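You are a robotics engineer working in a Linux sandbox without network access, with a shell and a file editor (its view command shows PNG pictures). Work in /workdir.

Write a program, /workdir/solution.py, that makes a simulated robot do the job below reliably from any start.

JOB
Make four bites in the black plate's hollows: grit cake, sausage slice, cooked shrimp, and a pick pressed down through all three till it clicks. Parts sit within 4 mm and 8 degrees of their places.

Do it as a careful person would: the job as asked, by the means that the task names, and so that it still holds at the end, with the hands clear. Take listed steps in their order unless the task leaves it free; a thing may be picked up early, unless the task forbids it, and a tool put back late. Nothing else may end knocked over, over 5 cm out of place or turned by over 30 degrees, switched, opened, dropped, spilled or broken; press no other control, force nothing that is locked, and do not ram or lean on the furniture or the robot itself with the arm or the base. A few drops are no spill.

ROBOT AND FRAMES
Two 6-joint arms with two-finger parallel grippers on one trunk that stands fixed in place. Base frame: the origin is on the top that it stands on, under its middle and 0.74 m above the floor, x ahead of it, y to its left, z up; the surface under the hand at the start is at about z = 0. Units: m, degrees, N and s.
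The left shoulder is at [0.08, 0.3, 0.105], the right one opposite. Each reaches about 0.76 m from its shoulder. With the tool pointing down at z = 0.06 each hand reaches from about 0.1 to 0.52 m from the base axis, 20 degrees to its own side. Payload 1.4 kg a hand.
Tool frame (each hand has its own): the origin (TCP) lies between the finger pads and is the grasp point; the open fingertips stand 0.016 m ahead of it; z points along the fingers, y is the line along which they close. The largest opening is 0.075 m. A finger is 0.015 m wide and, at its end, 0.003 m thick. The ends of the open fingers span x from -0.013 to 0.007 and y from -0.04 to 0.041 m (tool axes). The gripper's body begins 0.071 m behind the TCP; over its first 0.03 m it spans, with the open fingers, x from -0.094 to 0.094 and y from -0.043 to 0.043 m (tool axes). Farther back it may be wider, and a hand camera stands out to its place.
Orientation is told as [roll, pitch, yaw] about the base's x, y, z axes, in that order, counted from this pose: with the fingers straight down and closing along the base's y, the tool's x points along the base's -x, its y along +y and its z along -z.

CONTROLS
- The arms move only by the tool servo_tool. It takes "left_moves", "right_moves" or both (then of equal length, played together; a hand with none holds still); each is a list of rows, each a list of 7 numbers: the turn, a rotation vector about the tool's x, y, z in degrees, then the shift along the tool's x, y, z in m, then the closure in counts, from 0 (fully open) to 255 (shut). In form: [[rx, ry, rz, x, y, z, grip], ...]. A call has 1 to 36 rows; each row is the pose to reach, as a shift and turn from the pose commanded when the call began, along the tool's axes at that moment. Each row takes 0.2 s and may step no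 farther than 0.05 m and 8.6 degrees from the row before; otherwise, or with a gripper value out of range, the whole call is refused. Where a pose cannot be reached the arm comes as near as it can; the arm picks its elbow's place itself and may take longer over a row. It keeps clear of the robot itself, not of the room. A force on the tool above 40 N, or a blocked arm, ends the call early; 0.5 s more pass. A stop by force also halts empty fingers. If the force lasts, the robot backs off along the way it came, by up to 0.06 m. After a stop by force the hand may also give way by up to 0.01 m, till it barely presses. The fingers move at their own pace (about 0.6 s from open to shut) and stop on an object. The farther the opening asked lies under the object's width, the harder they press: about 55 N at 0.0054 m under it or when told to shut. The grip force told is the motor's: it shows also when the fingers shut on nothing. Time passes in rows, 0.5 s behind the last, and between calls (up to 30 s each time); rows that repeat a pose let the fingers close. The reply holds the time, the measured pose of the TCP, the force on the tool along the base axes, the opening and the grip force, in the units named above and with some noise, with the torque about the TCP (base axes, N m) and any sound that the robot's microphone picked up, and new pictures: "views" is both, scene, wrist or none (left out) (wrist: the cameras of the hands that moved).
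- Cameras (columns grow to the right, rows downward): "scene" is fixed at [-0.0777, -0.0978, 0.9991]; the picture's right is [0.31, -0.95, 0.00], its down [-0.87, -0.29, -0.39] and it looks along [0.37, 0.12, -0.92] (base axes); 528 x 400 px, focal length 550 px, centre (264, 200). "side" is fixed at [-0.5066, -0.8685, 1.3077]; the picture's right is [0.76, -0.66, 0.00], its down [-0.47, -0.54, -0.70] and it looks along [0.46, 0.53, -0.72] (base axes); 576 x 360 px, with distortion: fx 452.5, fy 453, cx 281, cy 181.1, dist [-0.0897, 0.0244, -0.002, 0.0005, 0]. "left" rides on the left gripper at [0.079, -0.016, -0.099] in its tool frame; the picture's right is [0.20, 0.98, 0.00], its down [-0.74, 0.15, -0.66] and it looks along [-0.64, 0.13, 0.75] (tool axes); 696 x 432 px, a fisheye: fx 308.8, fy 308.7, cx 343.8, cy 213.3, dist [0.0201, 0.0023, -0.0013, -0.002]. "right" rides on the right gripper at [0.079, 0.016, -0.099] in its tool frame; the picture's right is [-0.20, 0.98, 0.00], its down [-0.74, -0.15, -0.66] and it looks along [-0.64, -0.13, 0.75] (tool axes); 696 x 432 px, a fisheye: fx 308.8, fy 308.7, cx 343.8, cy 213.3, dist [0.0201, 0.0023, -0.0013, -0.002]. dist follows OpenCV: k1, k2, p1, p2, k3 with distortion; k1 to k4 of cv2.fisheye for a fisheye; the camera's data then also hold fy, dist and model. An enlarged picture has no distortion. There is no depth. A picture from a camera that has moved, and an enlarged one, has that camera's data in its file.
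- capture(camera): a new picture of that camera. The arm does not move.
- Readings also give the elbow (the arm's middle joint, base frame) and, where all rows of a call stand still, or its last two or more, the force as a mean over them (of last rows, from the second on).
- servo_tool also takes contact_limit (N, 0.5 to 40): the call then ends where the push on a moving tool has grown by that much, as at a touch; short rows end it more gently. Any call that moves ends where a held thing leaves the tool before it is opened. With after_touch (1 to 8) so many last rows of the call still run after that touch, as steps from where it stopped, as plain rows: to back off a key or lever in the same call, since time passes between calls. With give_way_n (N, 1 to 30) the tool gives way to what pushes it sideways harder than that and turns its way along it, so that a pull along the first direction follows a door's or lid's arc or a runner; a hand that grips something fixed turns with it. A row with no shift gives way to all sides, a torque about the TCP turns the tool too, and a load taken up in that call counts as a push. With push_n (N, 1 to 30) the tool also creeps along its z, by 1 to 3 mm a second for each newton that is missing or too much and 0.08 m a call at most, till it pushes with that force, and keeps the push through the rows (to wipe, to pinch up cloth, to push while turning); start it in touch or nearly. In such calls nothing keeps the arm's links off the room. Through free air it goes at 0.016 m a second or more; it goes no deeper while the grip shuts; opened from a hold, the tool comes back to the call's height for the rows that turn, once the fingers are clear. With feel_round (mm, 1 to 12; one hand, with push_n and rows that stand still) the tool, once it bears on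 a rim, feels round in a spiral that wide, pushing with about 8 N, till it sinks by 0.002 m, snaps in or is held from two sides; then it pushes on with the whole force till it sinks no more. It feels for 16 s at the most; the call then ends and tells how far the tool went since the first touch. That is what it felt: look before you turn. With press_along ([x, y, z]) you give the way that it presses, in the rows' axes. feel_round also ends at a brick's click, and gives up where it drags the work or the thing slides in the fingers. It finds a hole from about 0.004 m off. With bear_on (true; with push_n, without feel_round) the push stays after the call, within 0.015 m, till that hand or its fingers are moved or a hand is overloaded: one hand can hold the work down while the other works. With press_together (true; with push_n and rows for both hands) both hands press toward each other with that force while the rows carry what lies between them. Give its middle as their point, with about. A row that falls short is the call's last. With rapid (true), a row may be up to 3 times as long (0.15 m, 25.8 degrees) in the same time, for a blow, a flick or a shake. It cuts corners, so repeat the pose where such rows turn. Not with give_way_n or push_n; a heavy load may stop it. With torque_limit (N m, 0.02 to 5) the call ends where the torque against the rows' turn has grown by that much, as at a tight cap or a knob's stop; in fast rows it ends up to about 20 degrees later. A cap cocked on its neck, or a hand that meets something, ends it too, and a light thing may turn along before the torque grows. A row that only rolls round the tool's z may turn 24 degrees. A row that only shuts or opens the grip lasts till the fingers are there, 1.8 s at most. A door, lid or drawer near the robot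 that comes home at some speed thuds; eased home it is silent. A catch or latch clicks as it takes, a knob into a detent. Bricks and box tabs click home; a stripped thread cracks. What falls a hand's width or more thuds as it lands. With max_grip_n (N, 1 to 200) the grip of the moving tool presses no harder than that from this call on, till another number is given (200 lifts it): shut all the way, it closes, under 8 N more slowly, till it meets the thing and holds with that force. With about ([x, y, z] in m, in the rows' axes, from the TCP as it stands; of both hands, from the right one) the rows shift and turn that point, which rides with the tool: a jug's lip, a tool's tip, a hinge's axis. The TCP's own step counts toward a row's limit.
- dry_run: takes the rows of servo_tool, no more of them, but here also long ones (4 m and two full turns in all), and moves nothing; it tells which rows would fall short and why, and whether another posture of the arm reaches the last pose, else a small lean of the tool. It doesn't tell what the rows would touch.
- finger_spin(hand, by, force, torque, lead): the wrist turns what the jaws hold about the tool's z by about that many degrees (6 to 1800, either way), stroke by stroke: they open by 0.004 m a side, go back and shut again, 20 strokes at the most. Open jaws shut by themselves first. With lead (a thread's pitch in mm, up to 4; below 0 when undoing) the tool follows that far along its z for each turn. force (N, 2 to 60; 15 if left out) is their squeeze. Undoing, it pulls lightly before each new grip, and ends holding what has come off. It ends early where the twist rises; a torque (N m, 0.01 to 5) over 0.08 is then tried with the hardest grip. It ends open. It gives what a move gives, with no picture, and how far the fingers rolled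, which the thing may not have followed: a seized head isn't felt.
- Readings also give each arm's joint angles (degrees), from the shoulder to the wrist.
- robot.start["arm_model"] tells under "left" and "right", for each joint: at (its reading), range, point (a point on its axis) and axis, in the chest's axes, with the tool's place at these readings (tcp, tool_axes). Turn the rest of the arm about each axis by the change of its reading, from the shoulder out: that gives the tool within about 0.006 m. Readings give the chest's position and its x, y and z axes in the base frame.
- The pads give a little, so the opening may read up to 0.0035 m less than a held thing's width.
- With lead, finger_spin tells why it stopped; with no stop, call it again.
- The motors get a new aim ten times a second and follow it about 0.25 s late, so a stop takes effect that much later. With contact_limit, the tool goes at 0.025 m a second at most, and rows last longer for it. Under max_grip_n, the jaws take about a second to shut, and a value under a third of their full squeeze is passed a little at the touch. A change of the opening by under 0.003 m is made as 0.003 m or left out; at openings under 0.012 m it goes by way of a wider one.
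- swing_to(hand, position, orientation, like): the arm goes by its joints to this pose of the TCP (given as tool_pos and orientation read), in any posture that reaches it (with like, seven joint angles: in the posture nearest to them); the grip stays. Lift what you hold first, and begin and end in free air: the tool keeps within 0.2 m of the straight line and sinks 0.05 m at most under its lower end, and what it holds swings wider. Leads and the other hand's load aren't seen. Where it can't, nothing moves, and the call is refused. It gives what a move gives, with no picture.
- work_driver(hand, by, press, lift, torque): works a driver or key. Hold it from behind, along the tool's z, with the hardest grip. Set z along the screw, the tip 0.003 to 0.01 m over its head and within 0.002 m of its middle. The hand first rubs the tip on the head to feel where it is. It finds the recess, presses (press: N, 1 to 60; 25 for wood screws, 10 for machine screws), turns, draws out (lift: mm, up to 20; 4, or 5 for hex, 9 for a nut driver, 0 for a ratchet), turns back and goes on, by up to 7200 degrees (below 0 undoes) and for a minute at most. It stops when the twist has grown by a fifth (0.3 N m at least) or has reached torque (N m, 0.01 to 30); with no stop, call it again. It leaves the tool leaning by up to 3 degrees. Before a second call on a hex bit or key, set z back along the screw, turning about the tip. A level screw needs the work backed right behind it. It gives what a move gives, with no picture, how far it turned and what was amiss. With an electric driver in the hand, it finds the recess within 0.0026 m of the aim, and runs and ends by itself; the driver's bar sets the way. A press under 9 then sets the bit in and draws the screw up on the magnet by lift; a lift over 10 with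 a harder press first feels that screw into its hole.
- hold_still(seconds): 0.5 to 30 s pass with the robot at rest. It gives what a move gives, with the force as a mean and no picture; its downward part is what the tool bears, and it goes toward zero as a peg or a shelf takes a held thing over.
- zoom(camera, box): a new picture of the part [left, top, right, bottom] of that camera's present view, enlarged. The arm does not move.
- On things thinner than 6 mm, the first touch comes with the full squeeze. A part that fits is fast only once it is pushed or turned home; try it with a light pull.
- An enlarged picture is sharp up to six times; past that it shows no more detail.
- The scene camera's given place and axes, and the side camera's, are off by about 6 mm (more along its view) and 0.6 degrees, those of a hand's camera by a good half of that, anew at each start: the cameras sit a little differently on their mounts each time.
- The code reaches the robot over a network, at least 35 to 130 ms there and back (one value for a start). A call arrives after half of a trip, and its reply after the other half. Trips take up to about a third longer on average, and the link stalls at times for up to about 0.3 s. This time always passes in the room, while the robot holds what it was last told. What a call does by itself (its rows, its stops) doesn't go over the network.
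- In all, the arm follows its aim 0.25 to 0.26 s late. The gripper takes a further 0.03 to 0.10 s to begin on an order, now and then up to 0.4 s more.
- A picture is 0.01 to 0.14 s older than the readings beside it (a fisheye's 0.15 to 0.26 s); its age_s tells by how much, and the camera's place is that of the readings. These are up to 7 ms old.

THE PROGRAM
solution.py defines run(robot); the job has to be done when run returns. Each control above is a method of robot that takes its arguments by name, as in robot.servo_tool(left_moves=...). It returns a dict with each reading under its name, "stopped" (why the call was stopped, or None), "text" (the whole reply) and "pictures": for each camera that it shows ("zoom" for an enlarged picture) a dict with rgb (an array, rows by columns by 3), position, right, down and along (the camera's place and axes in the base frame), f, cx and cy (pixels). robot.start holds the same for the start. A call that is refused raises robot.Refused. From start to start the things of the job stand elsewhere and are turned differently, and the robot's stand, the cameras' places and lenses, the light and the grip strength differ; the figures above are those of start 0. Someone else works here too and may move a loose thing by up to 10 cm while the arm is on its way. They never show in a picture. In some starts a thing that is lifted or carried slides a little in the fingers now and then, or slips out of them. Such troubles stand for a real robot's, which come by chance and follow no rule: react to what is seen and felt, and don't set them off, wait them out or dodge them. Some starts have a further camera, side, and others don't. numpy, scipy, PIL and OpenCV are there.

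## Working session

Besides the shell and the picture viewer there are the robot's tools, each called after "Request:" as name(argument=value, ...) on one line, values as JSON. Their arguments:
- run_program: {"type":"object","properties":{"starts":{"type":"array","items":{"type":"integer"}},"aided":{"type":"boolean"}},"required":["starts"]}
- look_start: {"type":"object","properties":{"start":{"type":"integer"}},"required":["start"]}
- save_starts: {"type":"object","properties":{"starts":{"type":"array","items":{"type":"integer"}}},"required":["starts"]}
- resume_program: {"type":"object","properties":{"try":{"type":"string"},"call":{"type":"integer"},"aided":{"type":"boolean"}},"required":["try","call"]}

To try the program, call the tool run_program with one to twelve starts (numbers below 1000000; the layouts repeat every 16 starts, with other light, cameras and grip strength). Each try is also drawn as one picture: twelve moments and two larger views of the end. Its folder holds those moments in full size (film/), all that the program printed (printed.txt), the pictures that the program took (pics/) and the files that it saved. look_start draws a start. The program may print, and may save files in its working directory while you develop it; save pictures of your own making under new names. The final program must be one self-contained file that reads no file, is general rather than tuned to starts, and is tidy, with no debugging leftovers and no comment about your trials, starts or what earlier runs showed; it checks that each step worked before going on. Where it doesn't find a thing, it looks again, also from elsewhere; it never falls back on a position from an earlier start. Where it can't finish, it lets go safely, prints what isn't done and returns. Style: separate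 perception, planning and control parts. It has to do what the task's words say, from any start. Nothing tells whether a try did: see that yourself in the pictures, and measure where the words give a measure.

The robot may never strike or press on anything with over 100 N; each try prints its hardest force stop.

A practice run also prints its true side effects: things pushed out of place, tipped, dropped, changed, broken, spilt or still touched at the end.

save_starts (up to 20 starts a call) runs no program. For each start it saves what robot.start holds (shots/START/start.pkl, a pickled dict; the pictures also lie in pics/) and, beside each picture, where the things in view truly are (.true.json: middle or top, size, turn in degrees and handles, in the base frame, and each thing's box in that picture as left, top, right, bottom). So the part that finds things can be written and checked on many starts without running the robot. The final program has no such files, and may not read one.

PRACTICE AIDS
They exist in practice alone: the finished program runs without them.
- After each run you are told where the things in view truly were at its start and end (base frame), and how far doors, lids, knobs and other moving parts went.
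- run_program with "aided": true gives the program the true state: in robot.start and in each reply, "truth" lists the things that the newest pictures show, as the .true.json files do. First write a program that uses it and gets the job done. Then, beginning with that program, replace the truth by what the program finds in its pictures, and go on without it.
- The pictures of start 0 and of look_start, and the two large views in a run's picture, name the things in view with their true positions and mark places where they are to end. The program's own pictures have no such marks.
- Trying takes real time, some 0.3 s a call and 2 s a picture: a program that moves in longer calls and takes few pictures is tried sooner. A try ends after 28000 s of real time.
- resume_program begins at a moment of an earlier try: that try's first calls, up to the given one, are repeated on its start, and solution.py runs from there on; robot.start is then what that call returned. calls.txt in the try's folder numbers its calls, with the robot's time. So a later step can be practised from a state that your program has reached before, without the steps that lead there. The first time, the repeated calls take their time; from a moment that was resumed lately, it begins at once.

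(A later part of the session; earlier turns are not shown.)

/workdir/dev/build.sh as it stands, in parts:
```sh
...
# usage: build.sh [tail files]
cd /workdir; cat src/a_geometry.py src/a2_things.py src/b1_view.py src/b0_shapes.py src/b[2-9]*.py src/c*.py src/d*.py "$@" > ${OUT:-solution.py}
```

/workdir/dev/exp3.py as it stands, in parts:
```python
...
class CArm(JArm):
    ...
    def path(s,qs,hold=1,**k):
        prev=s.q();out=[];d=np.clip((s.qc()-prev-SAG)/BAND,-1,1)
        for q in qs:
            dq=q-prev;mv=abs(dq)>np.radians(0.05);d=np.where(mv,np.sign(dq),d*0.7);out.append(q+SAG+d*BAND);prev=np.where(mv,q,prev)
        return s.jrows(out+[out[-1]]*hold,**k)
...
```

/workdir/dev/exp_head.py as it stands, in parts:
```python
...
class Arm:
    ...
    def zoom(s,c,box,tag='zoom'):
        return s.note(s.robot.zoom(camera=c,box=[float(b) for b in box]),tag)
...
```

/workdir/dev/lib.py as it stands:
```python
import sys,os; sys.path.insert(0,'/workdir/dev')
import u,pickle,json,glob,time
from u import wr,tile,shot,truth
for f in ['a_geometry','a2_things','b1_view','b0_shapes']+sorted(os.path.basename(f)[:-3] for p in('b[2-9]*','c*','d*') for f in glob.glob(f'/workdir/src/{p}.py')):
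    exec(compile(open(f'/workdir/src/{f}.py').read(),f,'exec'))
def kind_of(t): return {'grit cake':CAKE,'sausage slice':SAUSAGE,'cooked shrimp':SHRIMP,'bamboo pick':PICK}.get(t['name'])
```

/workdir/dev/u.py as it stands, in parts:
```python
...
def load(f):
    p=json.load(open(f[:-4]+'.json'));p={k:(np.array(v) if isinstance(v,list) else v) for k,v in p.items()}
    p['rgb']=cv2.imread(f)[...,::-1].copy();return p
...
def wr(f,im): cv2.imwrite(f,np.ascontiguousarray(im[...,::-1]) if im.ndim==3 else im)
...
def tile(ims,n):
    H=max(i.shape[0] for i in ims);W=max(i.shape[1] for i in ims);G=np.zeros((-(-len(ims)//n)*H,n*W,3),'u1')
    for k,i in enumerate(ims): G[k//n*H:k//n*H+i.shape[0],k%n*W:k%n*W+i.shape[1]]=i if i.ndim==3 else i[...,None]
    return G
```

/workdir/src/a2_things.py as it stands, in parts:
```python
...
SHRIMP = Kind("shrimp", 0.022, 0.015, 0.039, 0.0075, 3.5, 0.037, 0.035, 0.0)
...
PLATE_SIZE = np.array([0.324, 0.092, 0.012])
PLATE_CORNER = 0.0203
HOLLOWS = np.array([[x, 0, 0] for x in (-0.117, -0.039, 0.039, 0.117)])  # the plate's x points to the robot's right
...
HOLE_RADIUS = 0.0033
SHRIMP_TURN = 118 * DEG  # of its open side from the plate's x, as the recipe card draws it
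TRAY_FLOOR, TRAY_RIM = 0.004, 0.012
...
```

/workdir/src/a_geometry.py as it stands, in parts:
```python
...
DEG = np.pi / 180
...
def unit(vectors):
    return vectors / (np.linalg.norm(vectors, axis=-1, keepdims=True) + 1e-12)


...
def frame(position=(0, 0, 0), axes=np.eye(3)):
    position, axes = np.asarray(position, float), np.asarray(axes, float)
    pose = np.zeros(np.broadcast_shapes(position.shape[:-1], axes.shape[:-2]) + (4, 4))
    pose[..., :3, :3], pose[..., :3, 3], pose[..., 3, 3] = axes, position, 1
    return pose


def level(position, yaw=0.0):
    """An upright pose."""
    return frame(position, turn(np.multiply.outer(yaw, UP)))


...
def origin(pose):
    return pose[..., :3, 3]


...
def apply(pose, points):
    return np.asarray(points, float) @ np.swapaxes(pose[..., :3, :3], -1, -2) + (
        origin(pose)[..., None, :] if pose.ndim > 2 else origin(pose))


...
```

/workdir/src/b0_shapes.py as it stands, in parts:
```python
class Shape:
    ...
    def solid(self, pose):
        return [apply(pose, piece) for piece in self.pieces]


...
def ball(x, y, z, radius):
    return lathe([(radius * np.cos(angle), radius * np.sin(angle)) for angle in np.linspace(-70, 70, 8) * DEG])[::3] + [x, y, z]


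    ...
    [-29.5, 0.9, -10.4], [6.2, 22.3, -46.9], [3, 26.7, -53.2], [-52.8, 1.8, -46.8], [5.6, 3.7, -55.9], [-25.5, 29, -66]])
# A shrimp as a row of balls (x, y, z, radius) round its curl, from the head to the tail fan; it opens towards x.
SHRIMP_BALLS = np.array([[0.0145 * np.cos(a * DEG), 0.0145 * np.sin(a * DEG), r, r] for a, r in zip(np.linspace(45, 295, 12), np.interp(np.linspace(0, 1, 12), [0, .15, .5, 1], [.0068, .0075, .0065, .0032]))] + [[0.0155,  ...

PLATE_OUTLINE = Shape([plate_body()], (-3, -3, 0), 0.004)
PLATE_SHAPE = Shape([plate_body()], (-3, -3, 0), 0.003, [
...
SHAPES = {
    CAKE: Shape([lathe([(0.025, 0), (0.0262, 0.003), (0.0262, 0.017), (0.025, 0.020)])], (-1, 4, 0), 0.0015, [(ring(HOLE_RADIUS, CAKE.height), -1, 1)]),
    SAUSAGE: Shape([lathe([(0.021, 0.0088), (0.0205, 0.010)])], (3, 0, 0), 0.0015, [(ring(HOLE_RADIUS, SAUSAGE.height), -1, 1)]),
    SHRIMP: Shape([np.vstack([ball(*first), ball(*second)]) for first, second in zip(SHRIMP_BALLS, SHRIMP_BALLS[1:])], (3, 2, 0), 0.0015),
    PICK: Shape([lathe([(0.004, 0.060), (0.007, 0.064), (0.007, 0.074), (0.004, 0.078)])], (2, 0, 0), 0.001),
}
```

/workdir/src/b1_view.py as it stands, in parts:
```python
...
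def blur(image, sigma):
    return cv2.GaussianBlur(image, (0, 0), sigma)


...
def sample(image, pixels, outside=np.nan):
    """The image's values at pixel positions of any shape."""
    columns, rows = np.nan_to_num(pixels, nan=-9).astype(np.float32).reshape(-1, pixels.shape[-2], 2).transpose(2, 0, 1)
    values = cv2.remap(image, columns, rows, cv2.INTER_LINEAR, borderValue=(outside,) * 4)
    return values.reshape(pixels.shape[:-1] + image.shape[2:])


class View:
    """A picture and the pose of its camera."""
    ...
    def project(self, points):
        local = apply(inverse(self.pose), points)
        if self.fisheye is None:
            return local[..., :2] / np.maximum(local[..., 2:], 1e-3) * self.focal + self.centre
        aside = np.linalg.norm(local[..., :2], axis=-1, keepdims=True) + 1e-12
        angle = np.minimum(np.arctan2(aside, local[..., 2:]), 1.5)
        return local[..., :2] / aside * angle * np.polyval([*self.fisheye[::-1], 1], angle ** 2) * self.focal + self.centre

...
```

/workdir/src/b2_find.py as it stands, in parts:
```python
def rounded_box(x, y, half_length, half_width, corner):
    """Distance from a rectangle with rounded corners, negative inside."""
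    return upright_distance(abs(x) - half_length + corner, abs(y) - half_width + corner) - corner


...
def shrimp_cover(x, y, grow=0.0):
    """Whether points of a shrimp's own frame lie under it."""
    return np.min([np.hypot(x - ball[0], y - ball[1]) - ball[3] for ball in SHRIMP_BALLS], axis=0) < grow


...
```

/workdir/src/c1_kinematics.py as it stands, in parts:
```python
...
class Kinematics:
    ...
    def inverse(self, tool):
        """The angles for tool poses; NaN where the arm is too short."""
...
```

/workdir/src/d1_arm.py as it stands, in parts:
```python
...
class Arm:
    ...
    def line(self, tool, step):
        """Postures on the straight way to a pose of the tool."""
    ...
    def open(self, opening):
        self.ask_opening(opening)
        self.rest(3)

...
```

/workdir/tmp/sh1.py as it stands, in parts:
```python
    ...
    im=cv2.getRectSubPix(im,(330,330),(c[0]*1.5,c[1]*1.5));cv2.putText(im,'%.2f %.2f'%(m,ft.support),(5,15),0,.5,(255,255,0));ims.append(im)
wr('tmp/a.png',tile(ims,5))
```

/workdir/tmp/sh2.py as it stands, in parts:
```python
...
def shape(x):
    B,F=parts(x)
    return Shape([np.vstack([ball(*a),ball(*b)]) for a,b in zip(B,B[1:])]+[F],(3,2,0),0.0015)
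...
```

View /workdir/tmp/b.png

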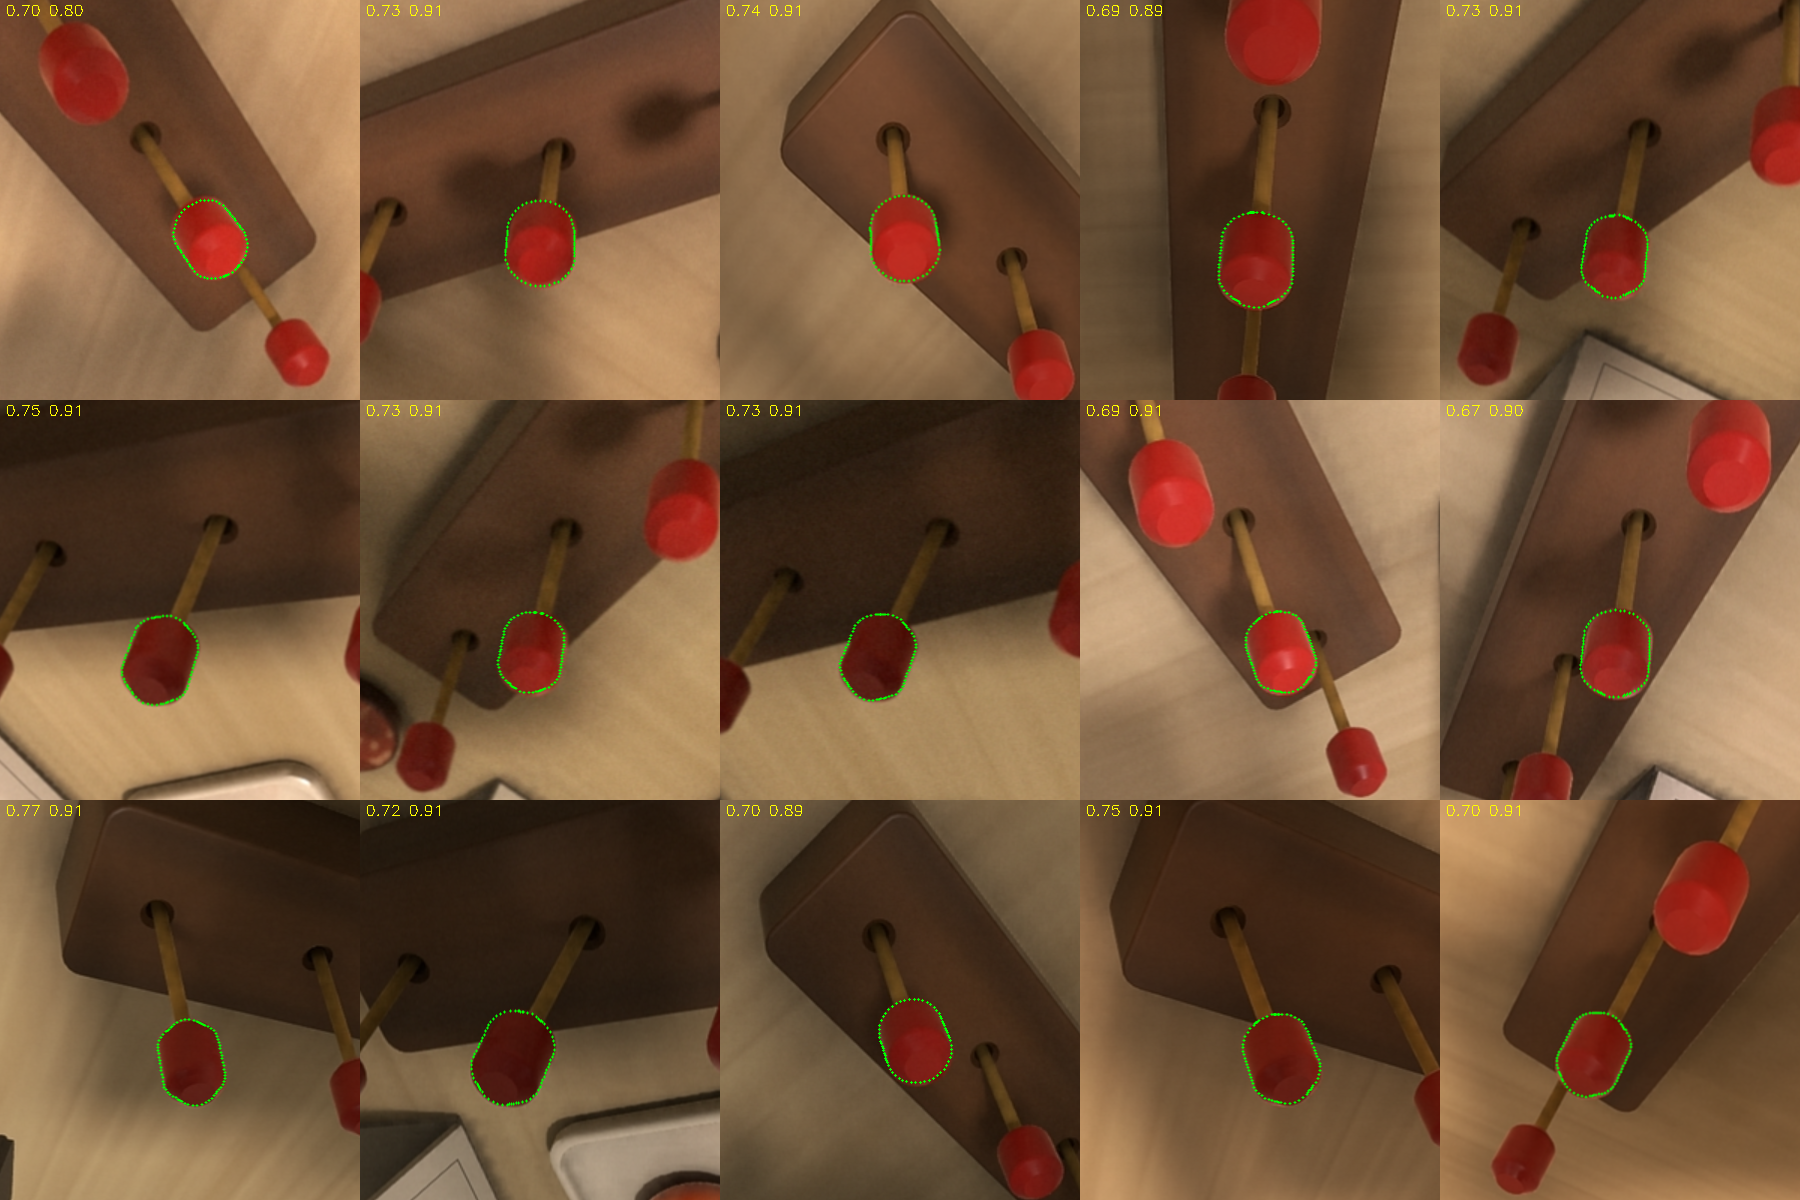

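```bash
cd /workdir && python3 - <<'E'
import sys; sys.path.insert(0,"/workdir/dev")
from lib import *
x,(B,F),e=pickle.load(open('tmp/shr.pkl','rb'))
G=level([0,0,0],e[5]*DEG)@frame([-0.0003,0.0004,0])
B[:,:3]=apply(G,B[:,:3]);F=apply(G,F)
print((B*1e3).round(1).tolist());print((F*1e3).round(1).tolist())
E
ls runs; ls runs/001*/pics runs/002*/pics runs/003*/pics | head -60
```

```text
[[10.3, 10.0, 7.4, 7.3], [4.9, 13.0, 7.2, 8.2], [-1.0, 13.5, 7.0, 8.6], [-6.2, 11.8, 6.8, 8.9], [-10.4, 8.7, 6.6, 8.3], [-12.9, 4.3, 6.4, 7.7], [-13.8, -0.6, 6.1, 7.1], [-12.8, -5.6, 5.5, 6.4], [-9.9, -9.8, 5.0, 5.7], [-5.5, -12.8, 4.5, 5.0], [-0.2, -13.9, 3.9, 4.2], [5.4, -12.7, 3.4, 3.4]]
[[7.4, -17.9, 2.2], [9.2, -9.4, 2.1], [20.6, -9.3, 2.1], [21.0, -15.6, 2.7], [18.8, -19.9, 2.8], [13.6, -25.0, 2.0]]
002_start1
003_start4
004_start0
005_start0
006_start0
007_start0
008_start0
009_start0
010_start0
013_start16
014_start16
015_start16
015_start17
016_start16
017_start0
017_start1
017_start7
018_start12
018_start15
018_start2
018_start4
runs/002_start1/pics:
000_left.json
000_left.png
000_right.json
000_right.png
000_scene.json
000_scene.png
000_side.json
000_side.png

runs/003_start4/pics:
000_left.json
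000_left.png
000_right.json
000_right.png
000_scene.json
000_scene.png
000_side.json
000_side.png
001_zoom.json
001_zoom.png
002_zoom.json
002_zoom.png
003_zoom.json
003_zoom.png
004_zoom.json
004_zoom.png
005_zoom.json
005_zoom.png
006_zoom.json
006_zoom.png
007_zoom.json
007_zoom.png
008_zoom.json
008_zoom.png
009_zoom.json
009_zoom.png
010_zoom.json
010_zoom.png
011_zoom.json
011_zoom.png
012_zoom.json
012_zoom.pngls: cannot access 'runs/001*/pics': No such file or directory
```

```bash
cd /workdir && python3 - <<'E'
import sys; sys.path.insert(0,"/workdir/dev")
from lib import *
fs=sorted(glob.glob('runs/003_start4/pics/*zoom.png'))+sorted(glob.glob('runs/004_start0/pics/*zoom.png'))[:8]+sorted(glob.glob('pics/*.png'))
ims=[]
for f in fs:
    im=cv2.imread(f)[...,::-1];im=cv2.resize(im,(300,int(300*im.shape[0]/im.shape[1]))).copy();cv2.putText(im,f[5:9]+f[-13:-4],(3,14),0,.5,(0,255,0));ims.append(im[:300])
wr('tmp/a.png',tile(ims,6));print(len(fs))
E
```

```text
13
```

View /workdir/tmp/a.png

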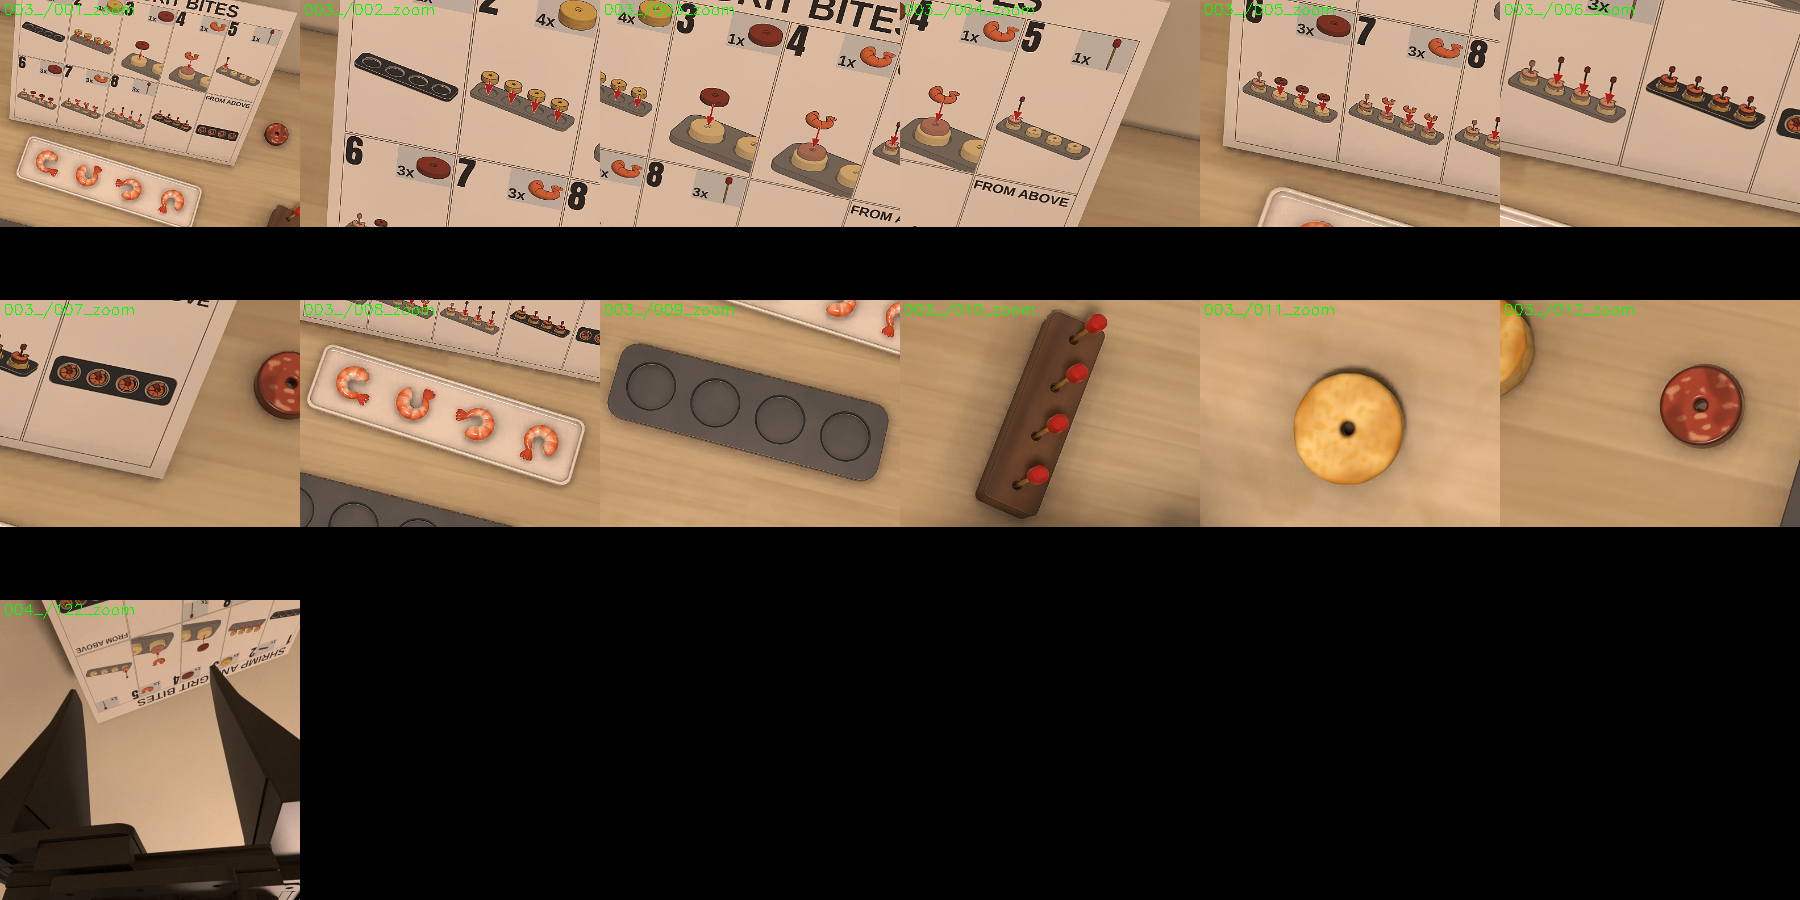

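```bash
cd /workdir && python3 - <<'E'
import re
s=open('src/b0_shapes.py').read()
a=s.index('# A shrimp as a row');b=s.index('PLATE_OUTLINE =')
s=s[:a]+'''# A shrimp is a row of balls (x, y, z, radius) round its curl, which opens towards x, and a flat tail fan.
SHRIMP_BALLS = 1e-3 * np.array([
    [10.3, 10.0, 7.4, 7.3], [4.9, 13.0, 7.2, 8.2], [-1.0, 13.5, 7.0, 8.6], [-6.2, 11.8, 6.8, 8.9], [-10.4, 8.7, 6.6, 8.3],
    [-12.9, 4.3, 6.4, 7.7], [-13.8, -0.6, 6.1, 7.1], [-12.8, -5.6, 5.5, 6.4], [-9.9, -9.8, 5.0, 5.7], [-5.5, -12.8, 4.5, 5.0],
    [-0.2, -13.9, 3.9, 4.2], [5.4, -12.7, 3.4, 3.4]])
SHRIMP_FAN = 1e-3 * np.array([[7.4, -17.9, 2.2], [9.2, -9.4, 2.1], [20.6, -9.3, 2.1], [21, -15.6, 2.7], [18.8, -19.9, 2.8], [13.6, -25, 2]])

'''+s[b:]
s=s.replace("for first, second in zip(SHRIMP_BALLS, SHRIMP_BALLS[1:])], (3, 2, 0), 0.0015)","for first, second in zip(SHRIMP_BALLS, SHRIMP_BALLS[1:])]\n                  + [SHRIMP_FAN], (3, 2, 0), 0.0015)")
open('src/b0_shapes.py','w').write(s)
s=open('src/b2_find.py').read()
s=s.replace("    return np.min([np.hypot(x - ball[0], y - ball[1]) - ball[3] for ball in SHRIMP_BALLS], axis=0) < grow","    discs = [*SHRIMP_BALLS, [*SHRIMP_FAN.mean(0), 0.0065]]\n    return np.min([np.hypot(x - disc[0], y - disc[1]) - disc[3] for disc in discs], axis=0) < grow")
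open('src/b2_find.py','w').write(s)
E
python3 - <<'E'
import sys; sys.path.insert(0,"/workdir/dev")
from lib import *
im=cv2.imread('runs/003_start4/pics/007_zoom.png')[...,::-1];print(im.shape)
g=(im.max(2)<90).astype('u1');g=cv2.morphologyEx(g,cv2.MORPH_OPEN,np.ones((5,5)))
c=max(cv2.findContours(g,cv2.RETR_EXTERNAL,cv2.CHAIN_APPROX_NONE)[0],key=lambda c:cv2.contourArea(cv2.convexHull(c)));c=cv2.convexHull(c)
M=np.zeros(g.shape,'f4');cv2.fillConvexPoly(M,c,1)
R=0.00022;W,H=1700,600
y,x=np.mgrid[:H,:W];Tm=(rounded_box((x-W/2)*R,(H/2-y)*R,*PLATE_SIZE[:2]/2,PLATE_CORNER)<0).astype('f4')
b=cv2.boxPoints(cv2.minAreaRect(c));b=b[np.argsort(b[:,0])];b=np.float32([*sorted(b[:2],key=lambda p:p[1]),*sorted(b[2:],key=lambda p:p[1])])
d=np.float32([[W/2+sx*.162/R,H/2+sy*.046/R] for sx in(-1,1) for sy in(-1,1)])
Hm=cv2.getPerspectiveTransform(d,b).astype('f4')
for s in(21,9): _,Hm=cv2.findTransformECC(blur(Tm,s),blur(M,s/6),Hm,cv2.MOTION_HOMOGRAPHY,(3,200,1e-7))
o=cv2.warpPerspective(im,Hm,(W,H),flags=cv2.INTER_CUBIC|cv2.WARP_INVERSE_MAP);o=np.clip(o*1.3,0,255).astype('u1');o2=o.copy()
for h,a in zip(HOLLOWS,(110,118,124,130)):
    m=np.zeros((H,W),'u1')
    for P in SHAPES[SHRIMP].solid(level(h,a*DEG)): cv2.fillConvexPoly(m,cv2.convexHull(np.int32(P[:,:2]/R*[1,-1]+[W/2,H/2])),1)
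    cv2.drawContours(o2,cv2.findContours(m,cv2.RETR_LIST,1)[0],-1,(0,255,0),1)
wr('tmp/a.png',np.vstack([o,o2]))
E
```

```text
(400, 528, 3)
```

View /workdir/tmp/a.png

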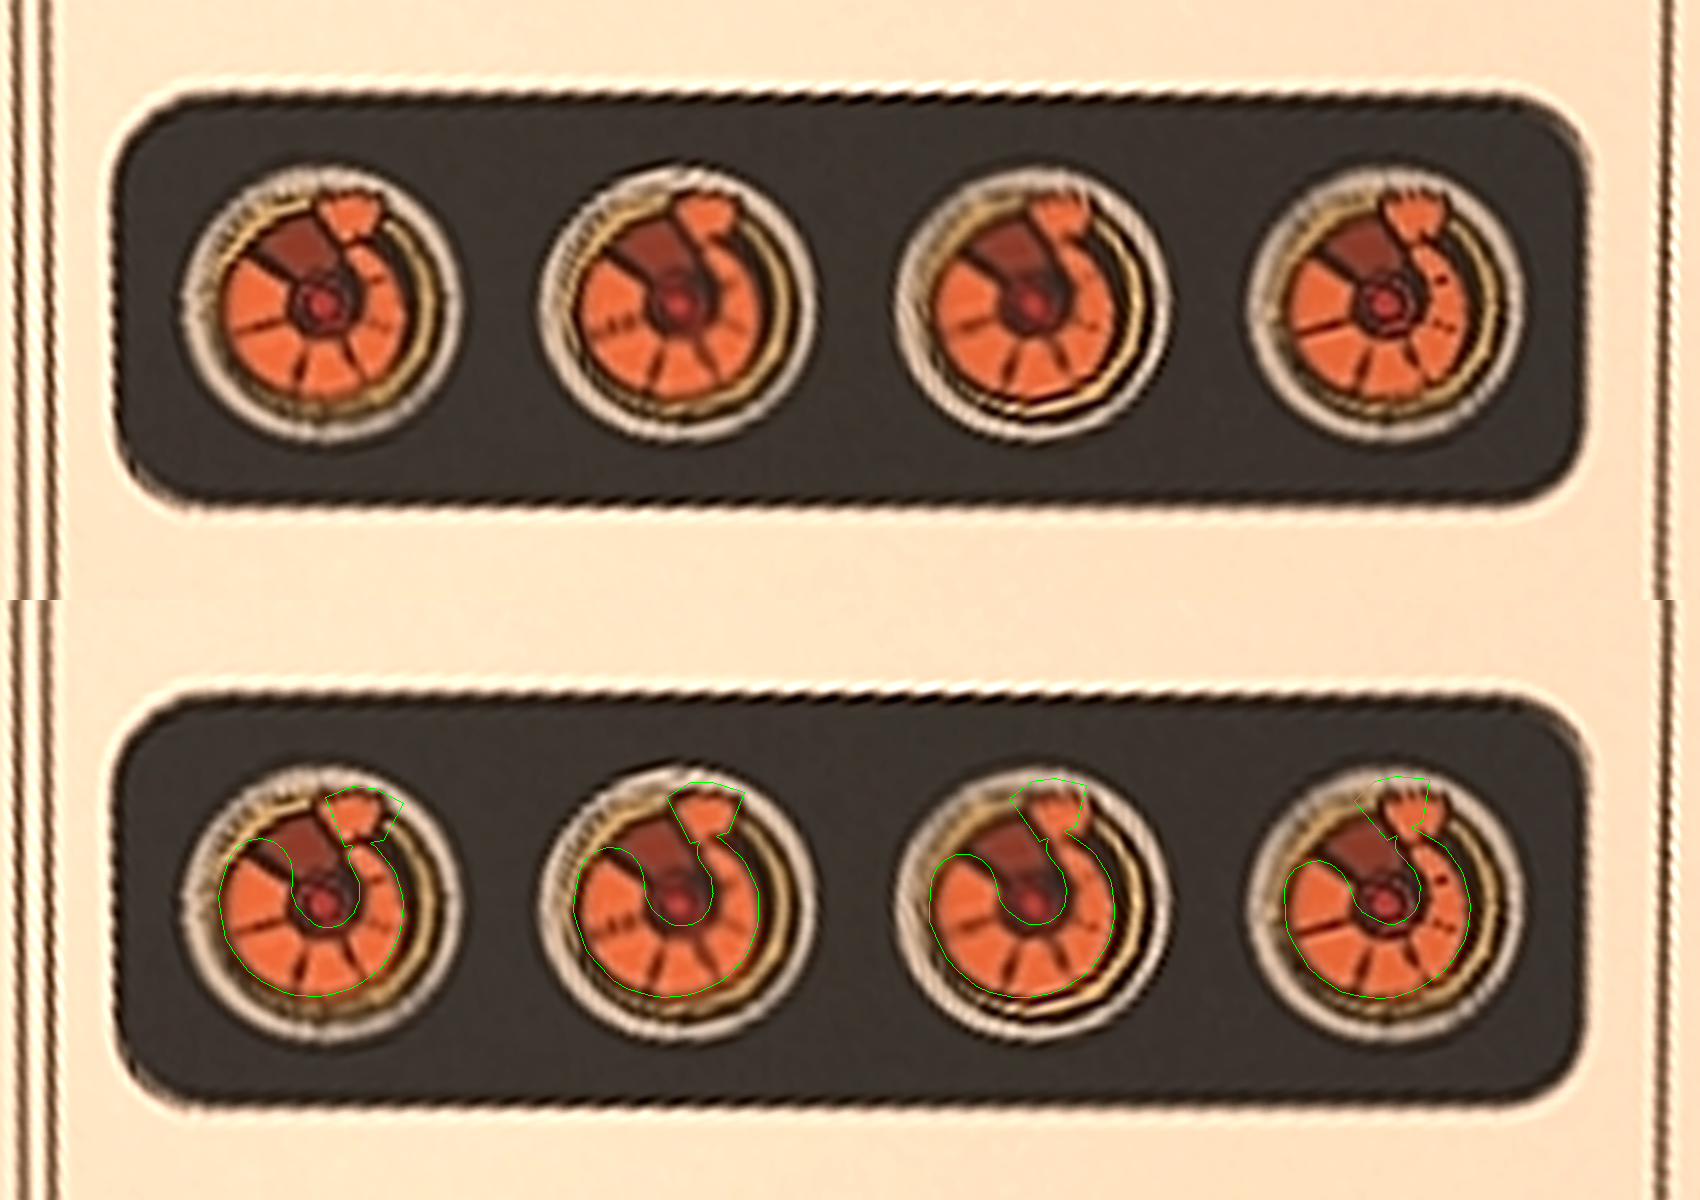

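```bash
cd /workdir && sed -i 's/SHRIMP_TURN = 118 \* DEG/SHRIMP_TURN = 119 * DEG/' src/a2_things.py && python3 - <<'E'
import sys; sys.path.insert(0,"/workdir/dev")
from lib import *
fs=sorted(glob.glob('runs/007_start0/pics/*zoom.png'))+sorted(glob.glob('runs/008_start0/pics/*zoom.png'))+sorted(glob.glob('runs/009_start0/pics/*zoom.png'))+sorted(glob.glob('runs/010_start0/pics/*zoom.png'))
print(len(fs),[len(glob.glob(f'runs/{r}/pics/*.png')) for r in sorted(os.listdir('runs'))])
ims=[]
for f in fs[:35]:
    im=cv2.imread(f)[...,::-1];im=cv2.resize(im,(270,int(270*im.shape[0]/im.shape[1]))).copy();cv2.putText(im,f[5:9]+f[-13:-4],(3,14),0,.5,(0,255,0));ims.append(im[:270])
wr('tmp/a.png',tile(ims,7))
E
```

```text
15 [4, 16, 43, 4, 11, 44, 39, 8, 13, 4, 4, 4, 4, 4, 125, 131, 121, 141, 137, 139, 141]
```

View /workdir/tmp/a.png

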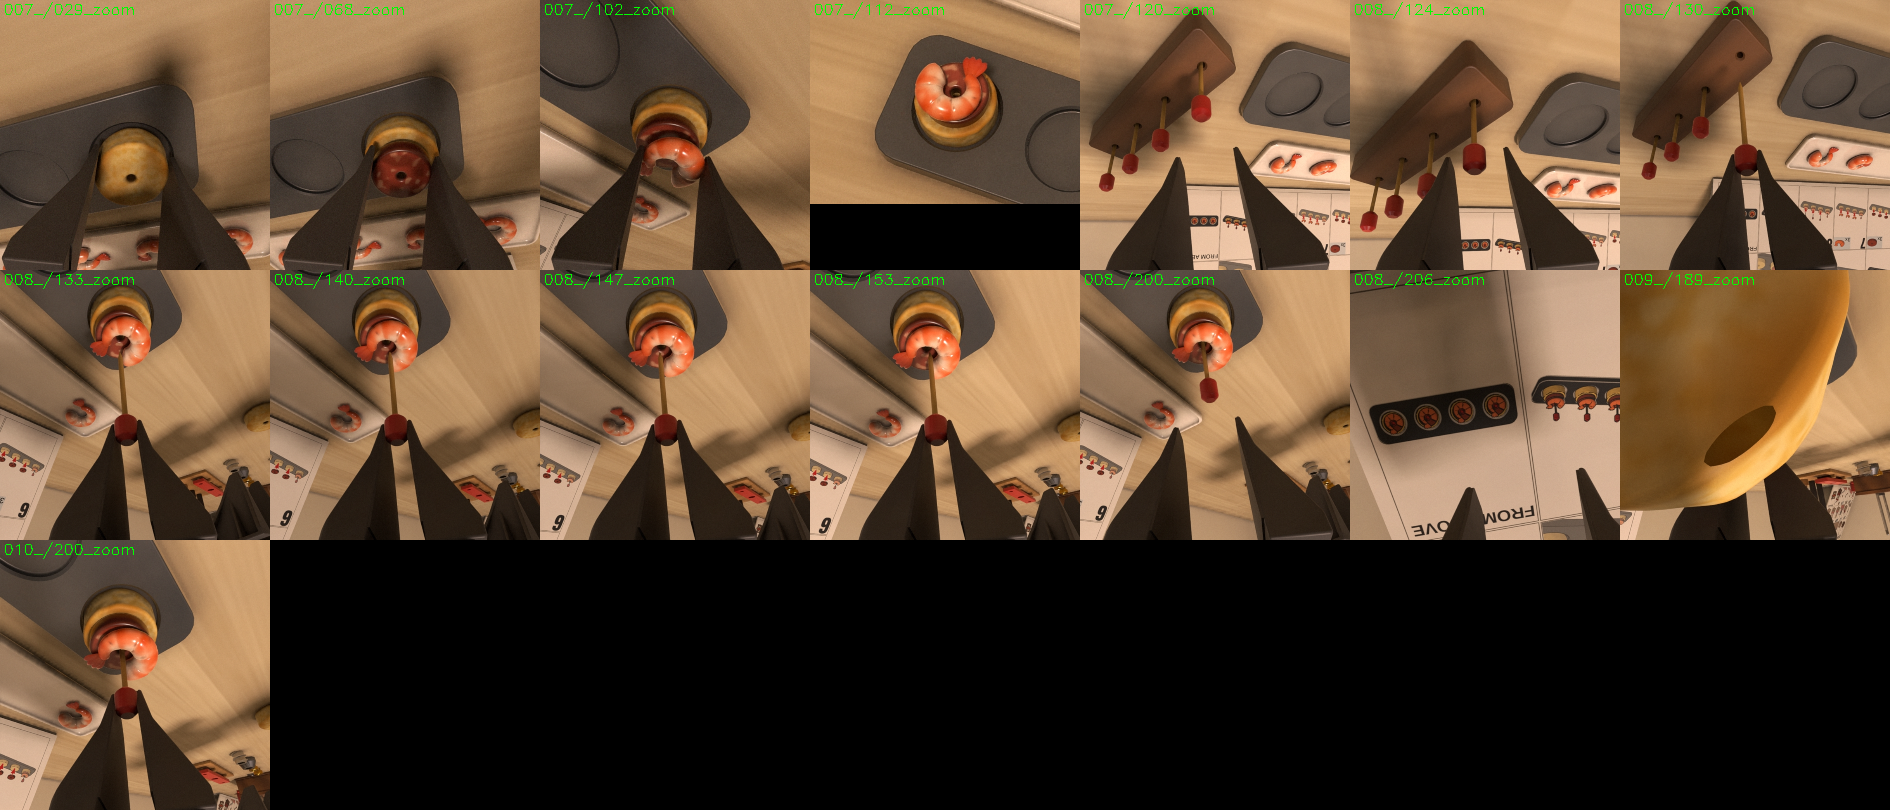

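```bash
cd /workdir && ls runs/015_start16 runs/016_start16 runs/010_start0 runs/013_start16; cat dev/exp3.py | head -70; python3 - <<'E'
import sys; sys.path.insert(0,"/workdir/dev")
from lib import *
o=pickle.load(open('tmp/views.pkl','rb'))[0]
for k in('fish','zoom'): print({a:b for a,b in o[k].items() if a!='rgb'})
print(open('runs/003_start4/pics/008_zoom.json').read()[:600]);print(open('runs/003_start4/pics/000_scene.json').read()[:600])
E
```

```text
runs/010_start0:
calls.txt
film
film.png
log.pkl
pics
printed.txt
solution.py

runs/013_start16:
calls.txt
film
film.png
pics
printed.txt
solution.py

runs/015_start16:
calls.txt
film
film.png
pics
printed.txt
solution.py

runs/016_start16:
calls.txt
film
film.png
pics
printed.txt
solution.py
DQ={'left':np.radians([1.2,-0.39,0.54,-2.8,0.32,-0.83]),'right':np.radians([-0.3,0.42,1.07,-0.51,-0.45,0.7])}
BAND=np.radians([0.32,0.55,0.45,0.65,0.48,0.42]);SAG=np.radians([0,-0.12,-0.05,0.05,0,0])
def grip_R(yaw,lean): return rpy2R([0,-lean,yaw])
class CArm(JArm):
    def __init__(s,robot,h):
        super().__init__(robot,h);s.dq=DQ[h]
        s.swing(s.p+[0,0,0.005],R2rpy(s.R))
    def true(s): return s.K.forward(s.q()+s.dq)
    def Q(s,p,R):
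        q=s.K.inverse(np.array(p,float),R)-s.dq
        assert (q>s.K.low+0.025).all() and (q<s.K.high-0.025).all(),np.degrees(q)
        return q
    def path(s,qs,hold=1,**k):
        prev=s.q();out=[];d=np.clip((s.qc()-prev-SAG)/BAND,-1,1)
        for q in qs:
            dq=q-prev;mv=abs(dq)>np.radians(0.05);d=np.where(mv,np.sign(dq),d*0.7);out.append(q+SAG+d*BAND);prev=np.where(mv,q,prev)
        return s.jrows(out+[out[-1]]*hold,**k)
    def jgo(s,p,R,**k):
        a=s.q();b=s.Q(p,R);n=int(max(np.degrees(abs(b-a)).max()/4.5,np.linalg.norm(s.true()[0]-p)/0.025))+1
        return s.path([a+(b-a)*t for t in np.arange(1,n+1)/n],**k)
    def lin(s,p,R,step=0.008,**k):
        a=s.true()[0];p=np.array(p,float);n=int(np.linalg.norm(p-a)/step)+1
        return s.path([s.Q(a+(p-a)*t,R) for t in np.arange(1,n+1)/n],**k)
    def settle(s,p,R):
        for i in range(3):
            if np.linalg.norm(s.true()[0]-p)<0.001:break
            s.path([s.Q(p,R)])
    def grip(s,w,n=3,**k):
        r=s.rows([(s.p,s.R)]*n,g=int(np.clip((0.0749-w)/0.0002955,0,255)) if w>0 else 255,**k)
        print('  grip',w,r[s.h+'_opening'],r[s.h+'_grasp_force'],r['clock']);return r
    def thing(s,name,near,tag=''):
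        r=s.cap(tag=tag);T=[t for t in r['truth'] if name in t['name']]
        t=min(T,key=lambda t:np.linalg.norm(np.array(t['centre'])-near))
        print('  ',tag,name,t['centre'],t['yaw'],t['tilt'],t['foot_top_z'],'tcp',s.true()[0].round(4),'F',s.r[s.h+'_ft_force'],s.r[s.h+'_opening'],s.r[s.h+'_grasp_force']);return t
def move(A,name,src,yaw0,dst,yaw1,tcp_h,half,open_w,force,lean=0):
    R=grip_R(yaw0,lean);src=np.array(src);dst=np.array(dst)
    g=src+[0,0,tcp_h]
    A.jgo(np.r_[g[:2],0.10],R,g=int((0.0749-open_w)/0.0002955));A.lin(g+[0,0,0.035],R,0.02);A.settle(g+[0,0,0.035],R);A.thing(name,src,'look')
    A.lin(g,R);A.settle(g,R);A.thing(name,src,'down')
    A.grip(0,n=8,max_grip_n=force);A.thing(name,src,'shut')
    A.lin(np.r_[g[:2],0.09],R,0.012);t=A.thing(name,A.true()[0],'lifted')
    R=grip_R(yaw1,lean);g=dst+[0,0,tcp_h]
    A.jgo(np.r_[g[:2],0.10],R);t=A.thing(name,A.true()[0],'over')
    for hv in(0.025,0.008,0.005):
        p=A.true()[0]+dst+[0,0,half+hv]-t['centre'];A.lin(p,R);A.settle(p,R);t=A.thing(name,A.true()[0],'hover')
    A.zoom(A.h,[200,20,500,320])
    p=A.true()[0]+dst+[0,0,half-0.001]-t['centre'];A.lin(p,R,0.003);A.thing(name,p,'set')
    A.grip(open_w,n=4);A.thing(name,p,'open')
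    A.lin(np.r_[p[:2],0.09],R,0.012);return A.thing(name,p,'after')
{'position': array([0.071, 0.191, 0.193]), 'right': array([ 0.379, -0.925,  0.023]), 'down': array([-0.695, -0.268,  0.667]), 'along': array([-0.611, -0.269, -0.745]), 'f': 308.8, 'cx': 343.8, 'cy': 213.3, 'fy': 308.7, 'dist': array([ 0.02 ,  0.002, -0.001, -0.002]), 'model': 'fisheye', 'age_s': 0.164}
{'position': array([0.071, 0.191, 0.193]), 'right': array([ 0.379, -0.925,  0.023]), 'down': array([-0.695, -0.268,  0.667]), 'along': array([-0.611, -0.269, -0.745]), 'f': 570.6, 'cx': 330.5, 'cy': 461.8, 'age_s': 0.187}
{"position": [0.1038, -0.1991, 1.0861], "right": [0.2365, -0.9716, 0.0], "down": [-0.9486, -0.2309, -0.2165], "along": [0.2104, 0.0512, -0.9763], "f": 1668.4, "cx": 121.1, "cy": 339.8, "age_s": 0.093}
{"position": [0.1038, -0.1991, 1.0861], "right": [0.2365, -0.9716, 0.0], "down": [-0.9486, -0.2309, -0.2165], "along": [0.2104, 0.0512, -0.9763], "f": 537.2, "cx": 264.0, "cy": 200.0, "age_s": 0.09}
```

```bash
cd /workdir && python3 - <<'E'
import sys; sys.path.insert(0,"/workdir/dev")
from lib import *
V=pickle.load(open('tmp/views.pkl','rb'));ims=[]
def rect(v,P,z,w,h,res=0.0004):
    y,x=np.mgrid[h/2:-h/2:-res,-w/2:w/2:res];im=sample(v.rgb,v.project(apply(P,np.dstack([x,y,z+0*x]))),0).astype('u1')
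    for k in np.arange(-20,21)*0.01:
        cv2.line(im,(int((k+w/2)/res),0),(int((k+w/2)/res),8),(0,255,0));cv2.line(im,(0,int((k+h/2)/res)),(8,int((k+h/2)/res)),(0,255,0))
    return im
for s in ('start0/','start4/','start2/'):
  for tag,z in(('shrimp',0.011),('pick',0.035)):
    O=[o for o in V if o['f']==s and tag in o['tag']];c=np.unique([o['t']['centre'][:2] for o in O],axis=0);d=np.linalg.svd(c-c.mean(0))[2][0]
    P=level([*c.mean(0),0],np.arctan2(d[1],d[0]));print(s,tag,apply(inverse(P),np.c_[c,0*c[:,0]])[:,:2].round(3).tolist())
    o=max(O,key=lambda o:unit(origin(o['cam'])-origin(P))[2]);ims.append(rect(View(o['fish'],o['cam']),P,z,0.36,0.14))
wr('tmp/a.png',tile(ims,2))
E
```

```text
start0/ shrimp [[-0.117, 0.001], [-0.038, -0.001], [0.038, -0.001], [0.116, 0.001]]
start0/ pick [[-0.046, 0.0], [-0.0, -0.0], [0.046, 0.0]]
start4/ shrimp [[-0.116, 0.0], [-0.038, -0.0], [0.038, -0.001], [0.116, 0.001]]
start4/ pick [[-0.046, 0.0], [-0.0, 0.0], [0.046, 0.0]]
start2/ shrimp [[-0.117, -0.0], [-0.038, 0.0], [0.038, 0.0], [0.117, -0.0]]
start2/ pick [[-0.046, 0.0], [-0.0, 0.0], [0.046, 0.0]]
```

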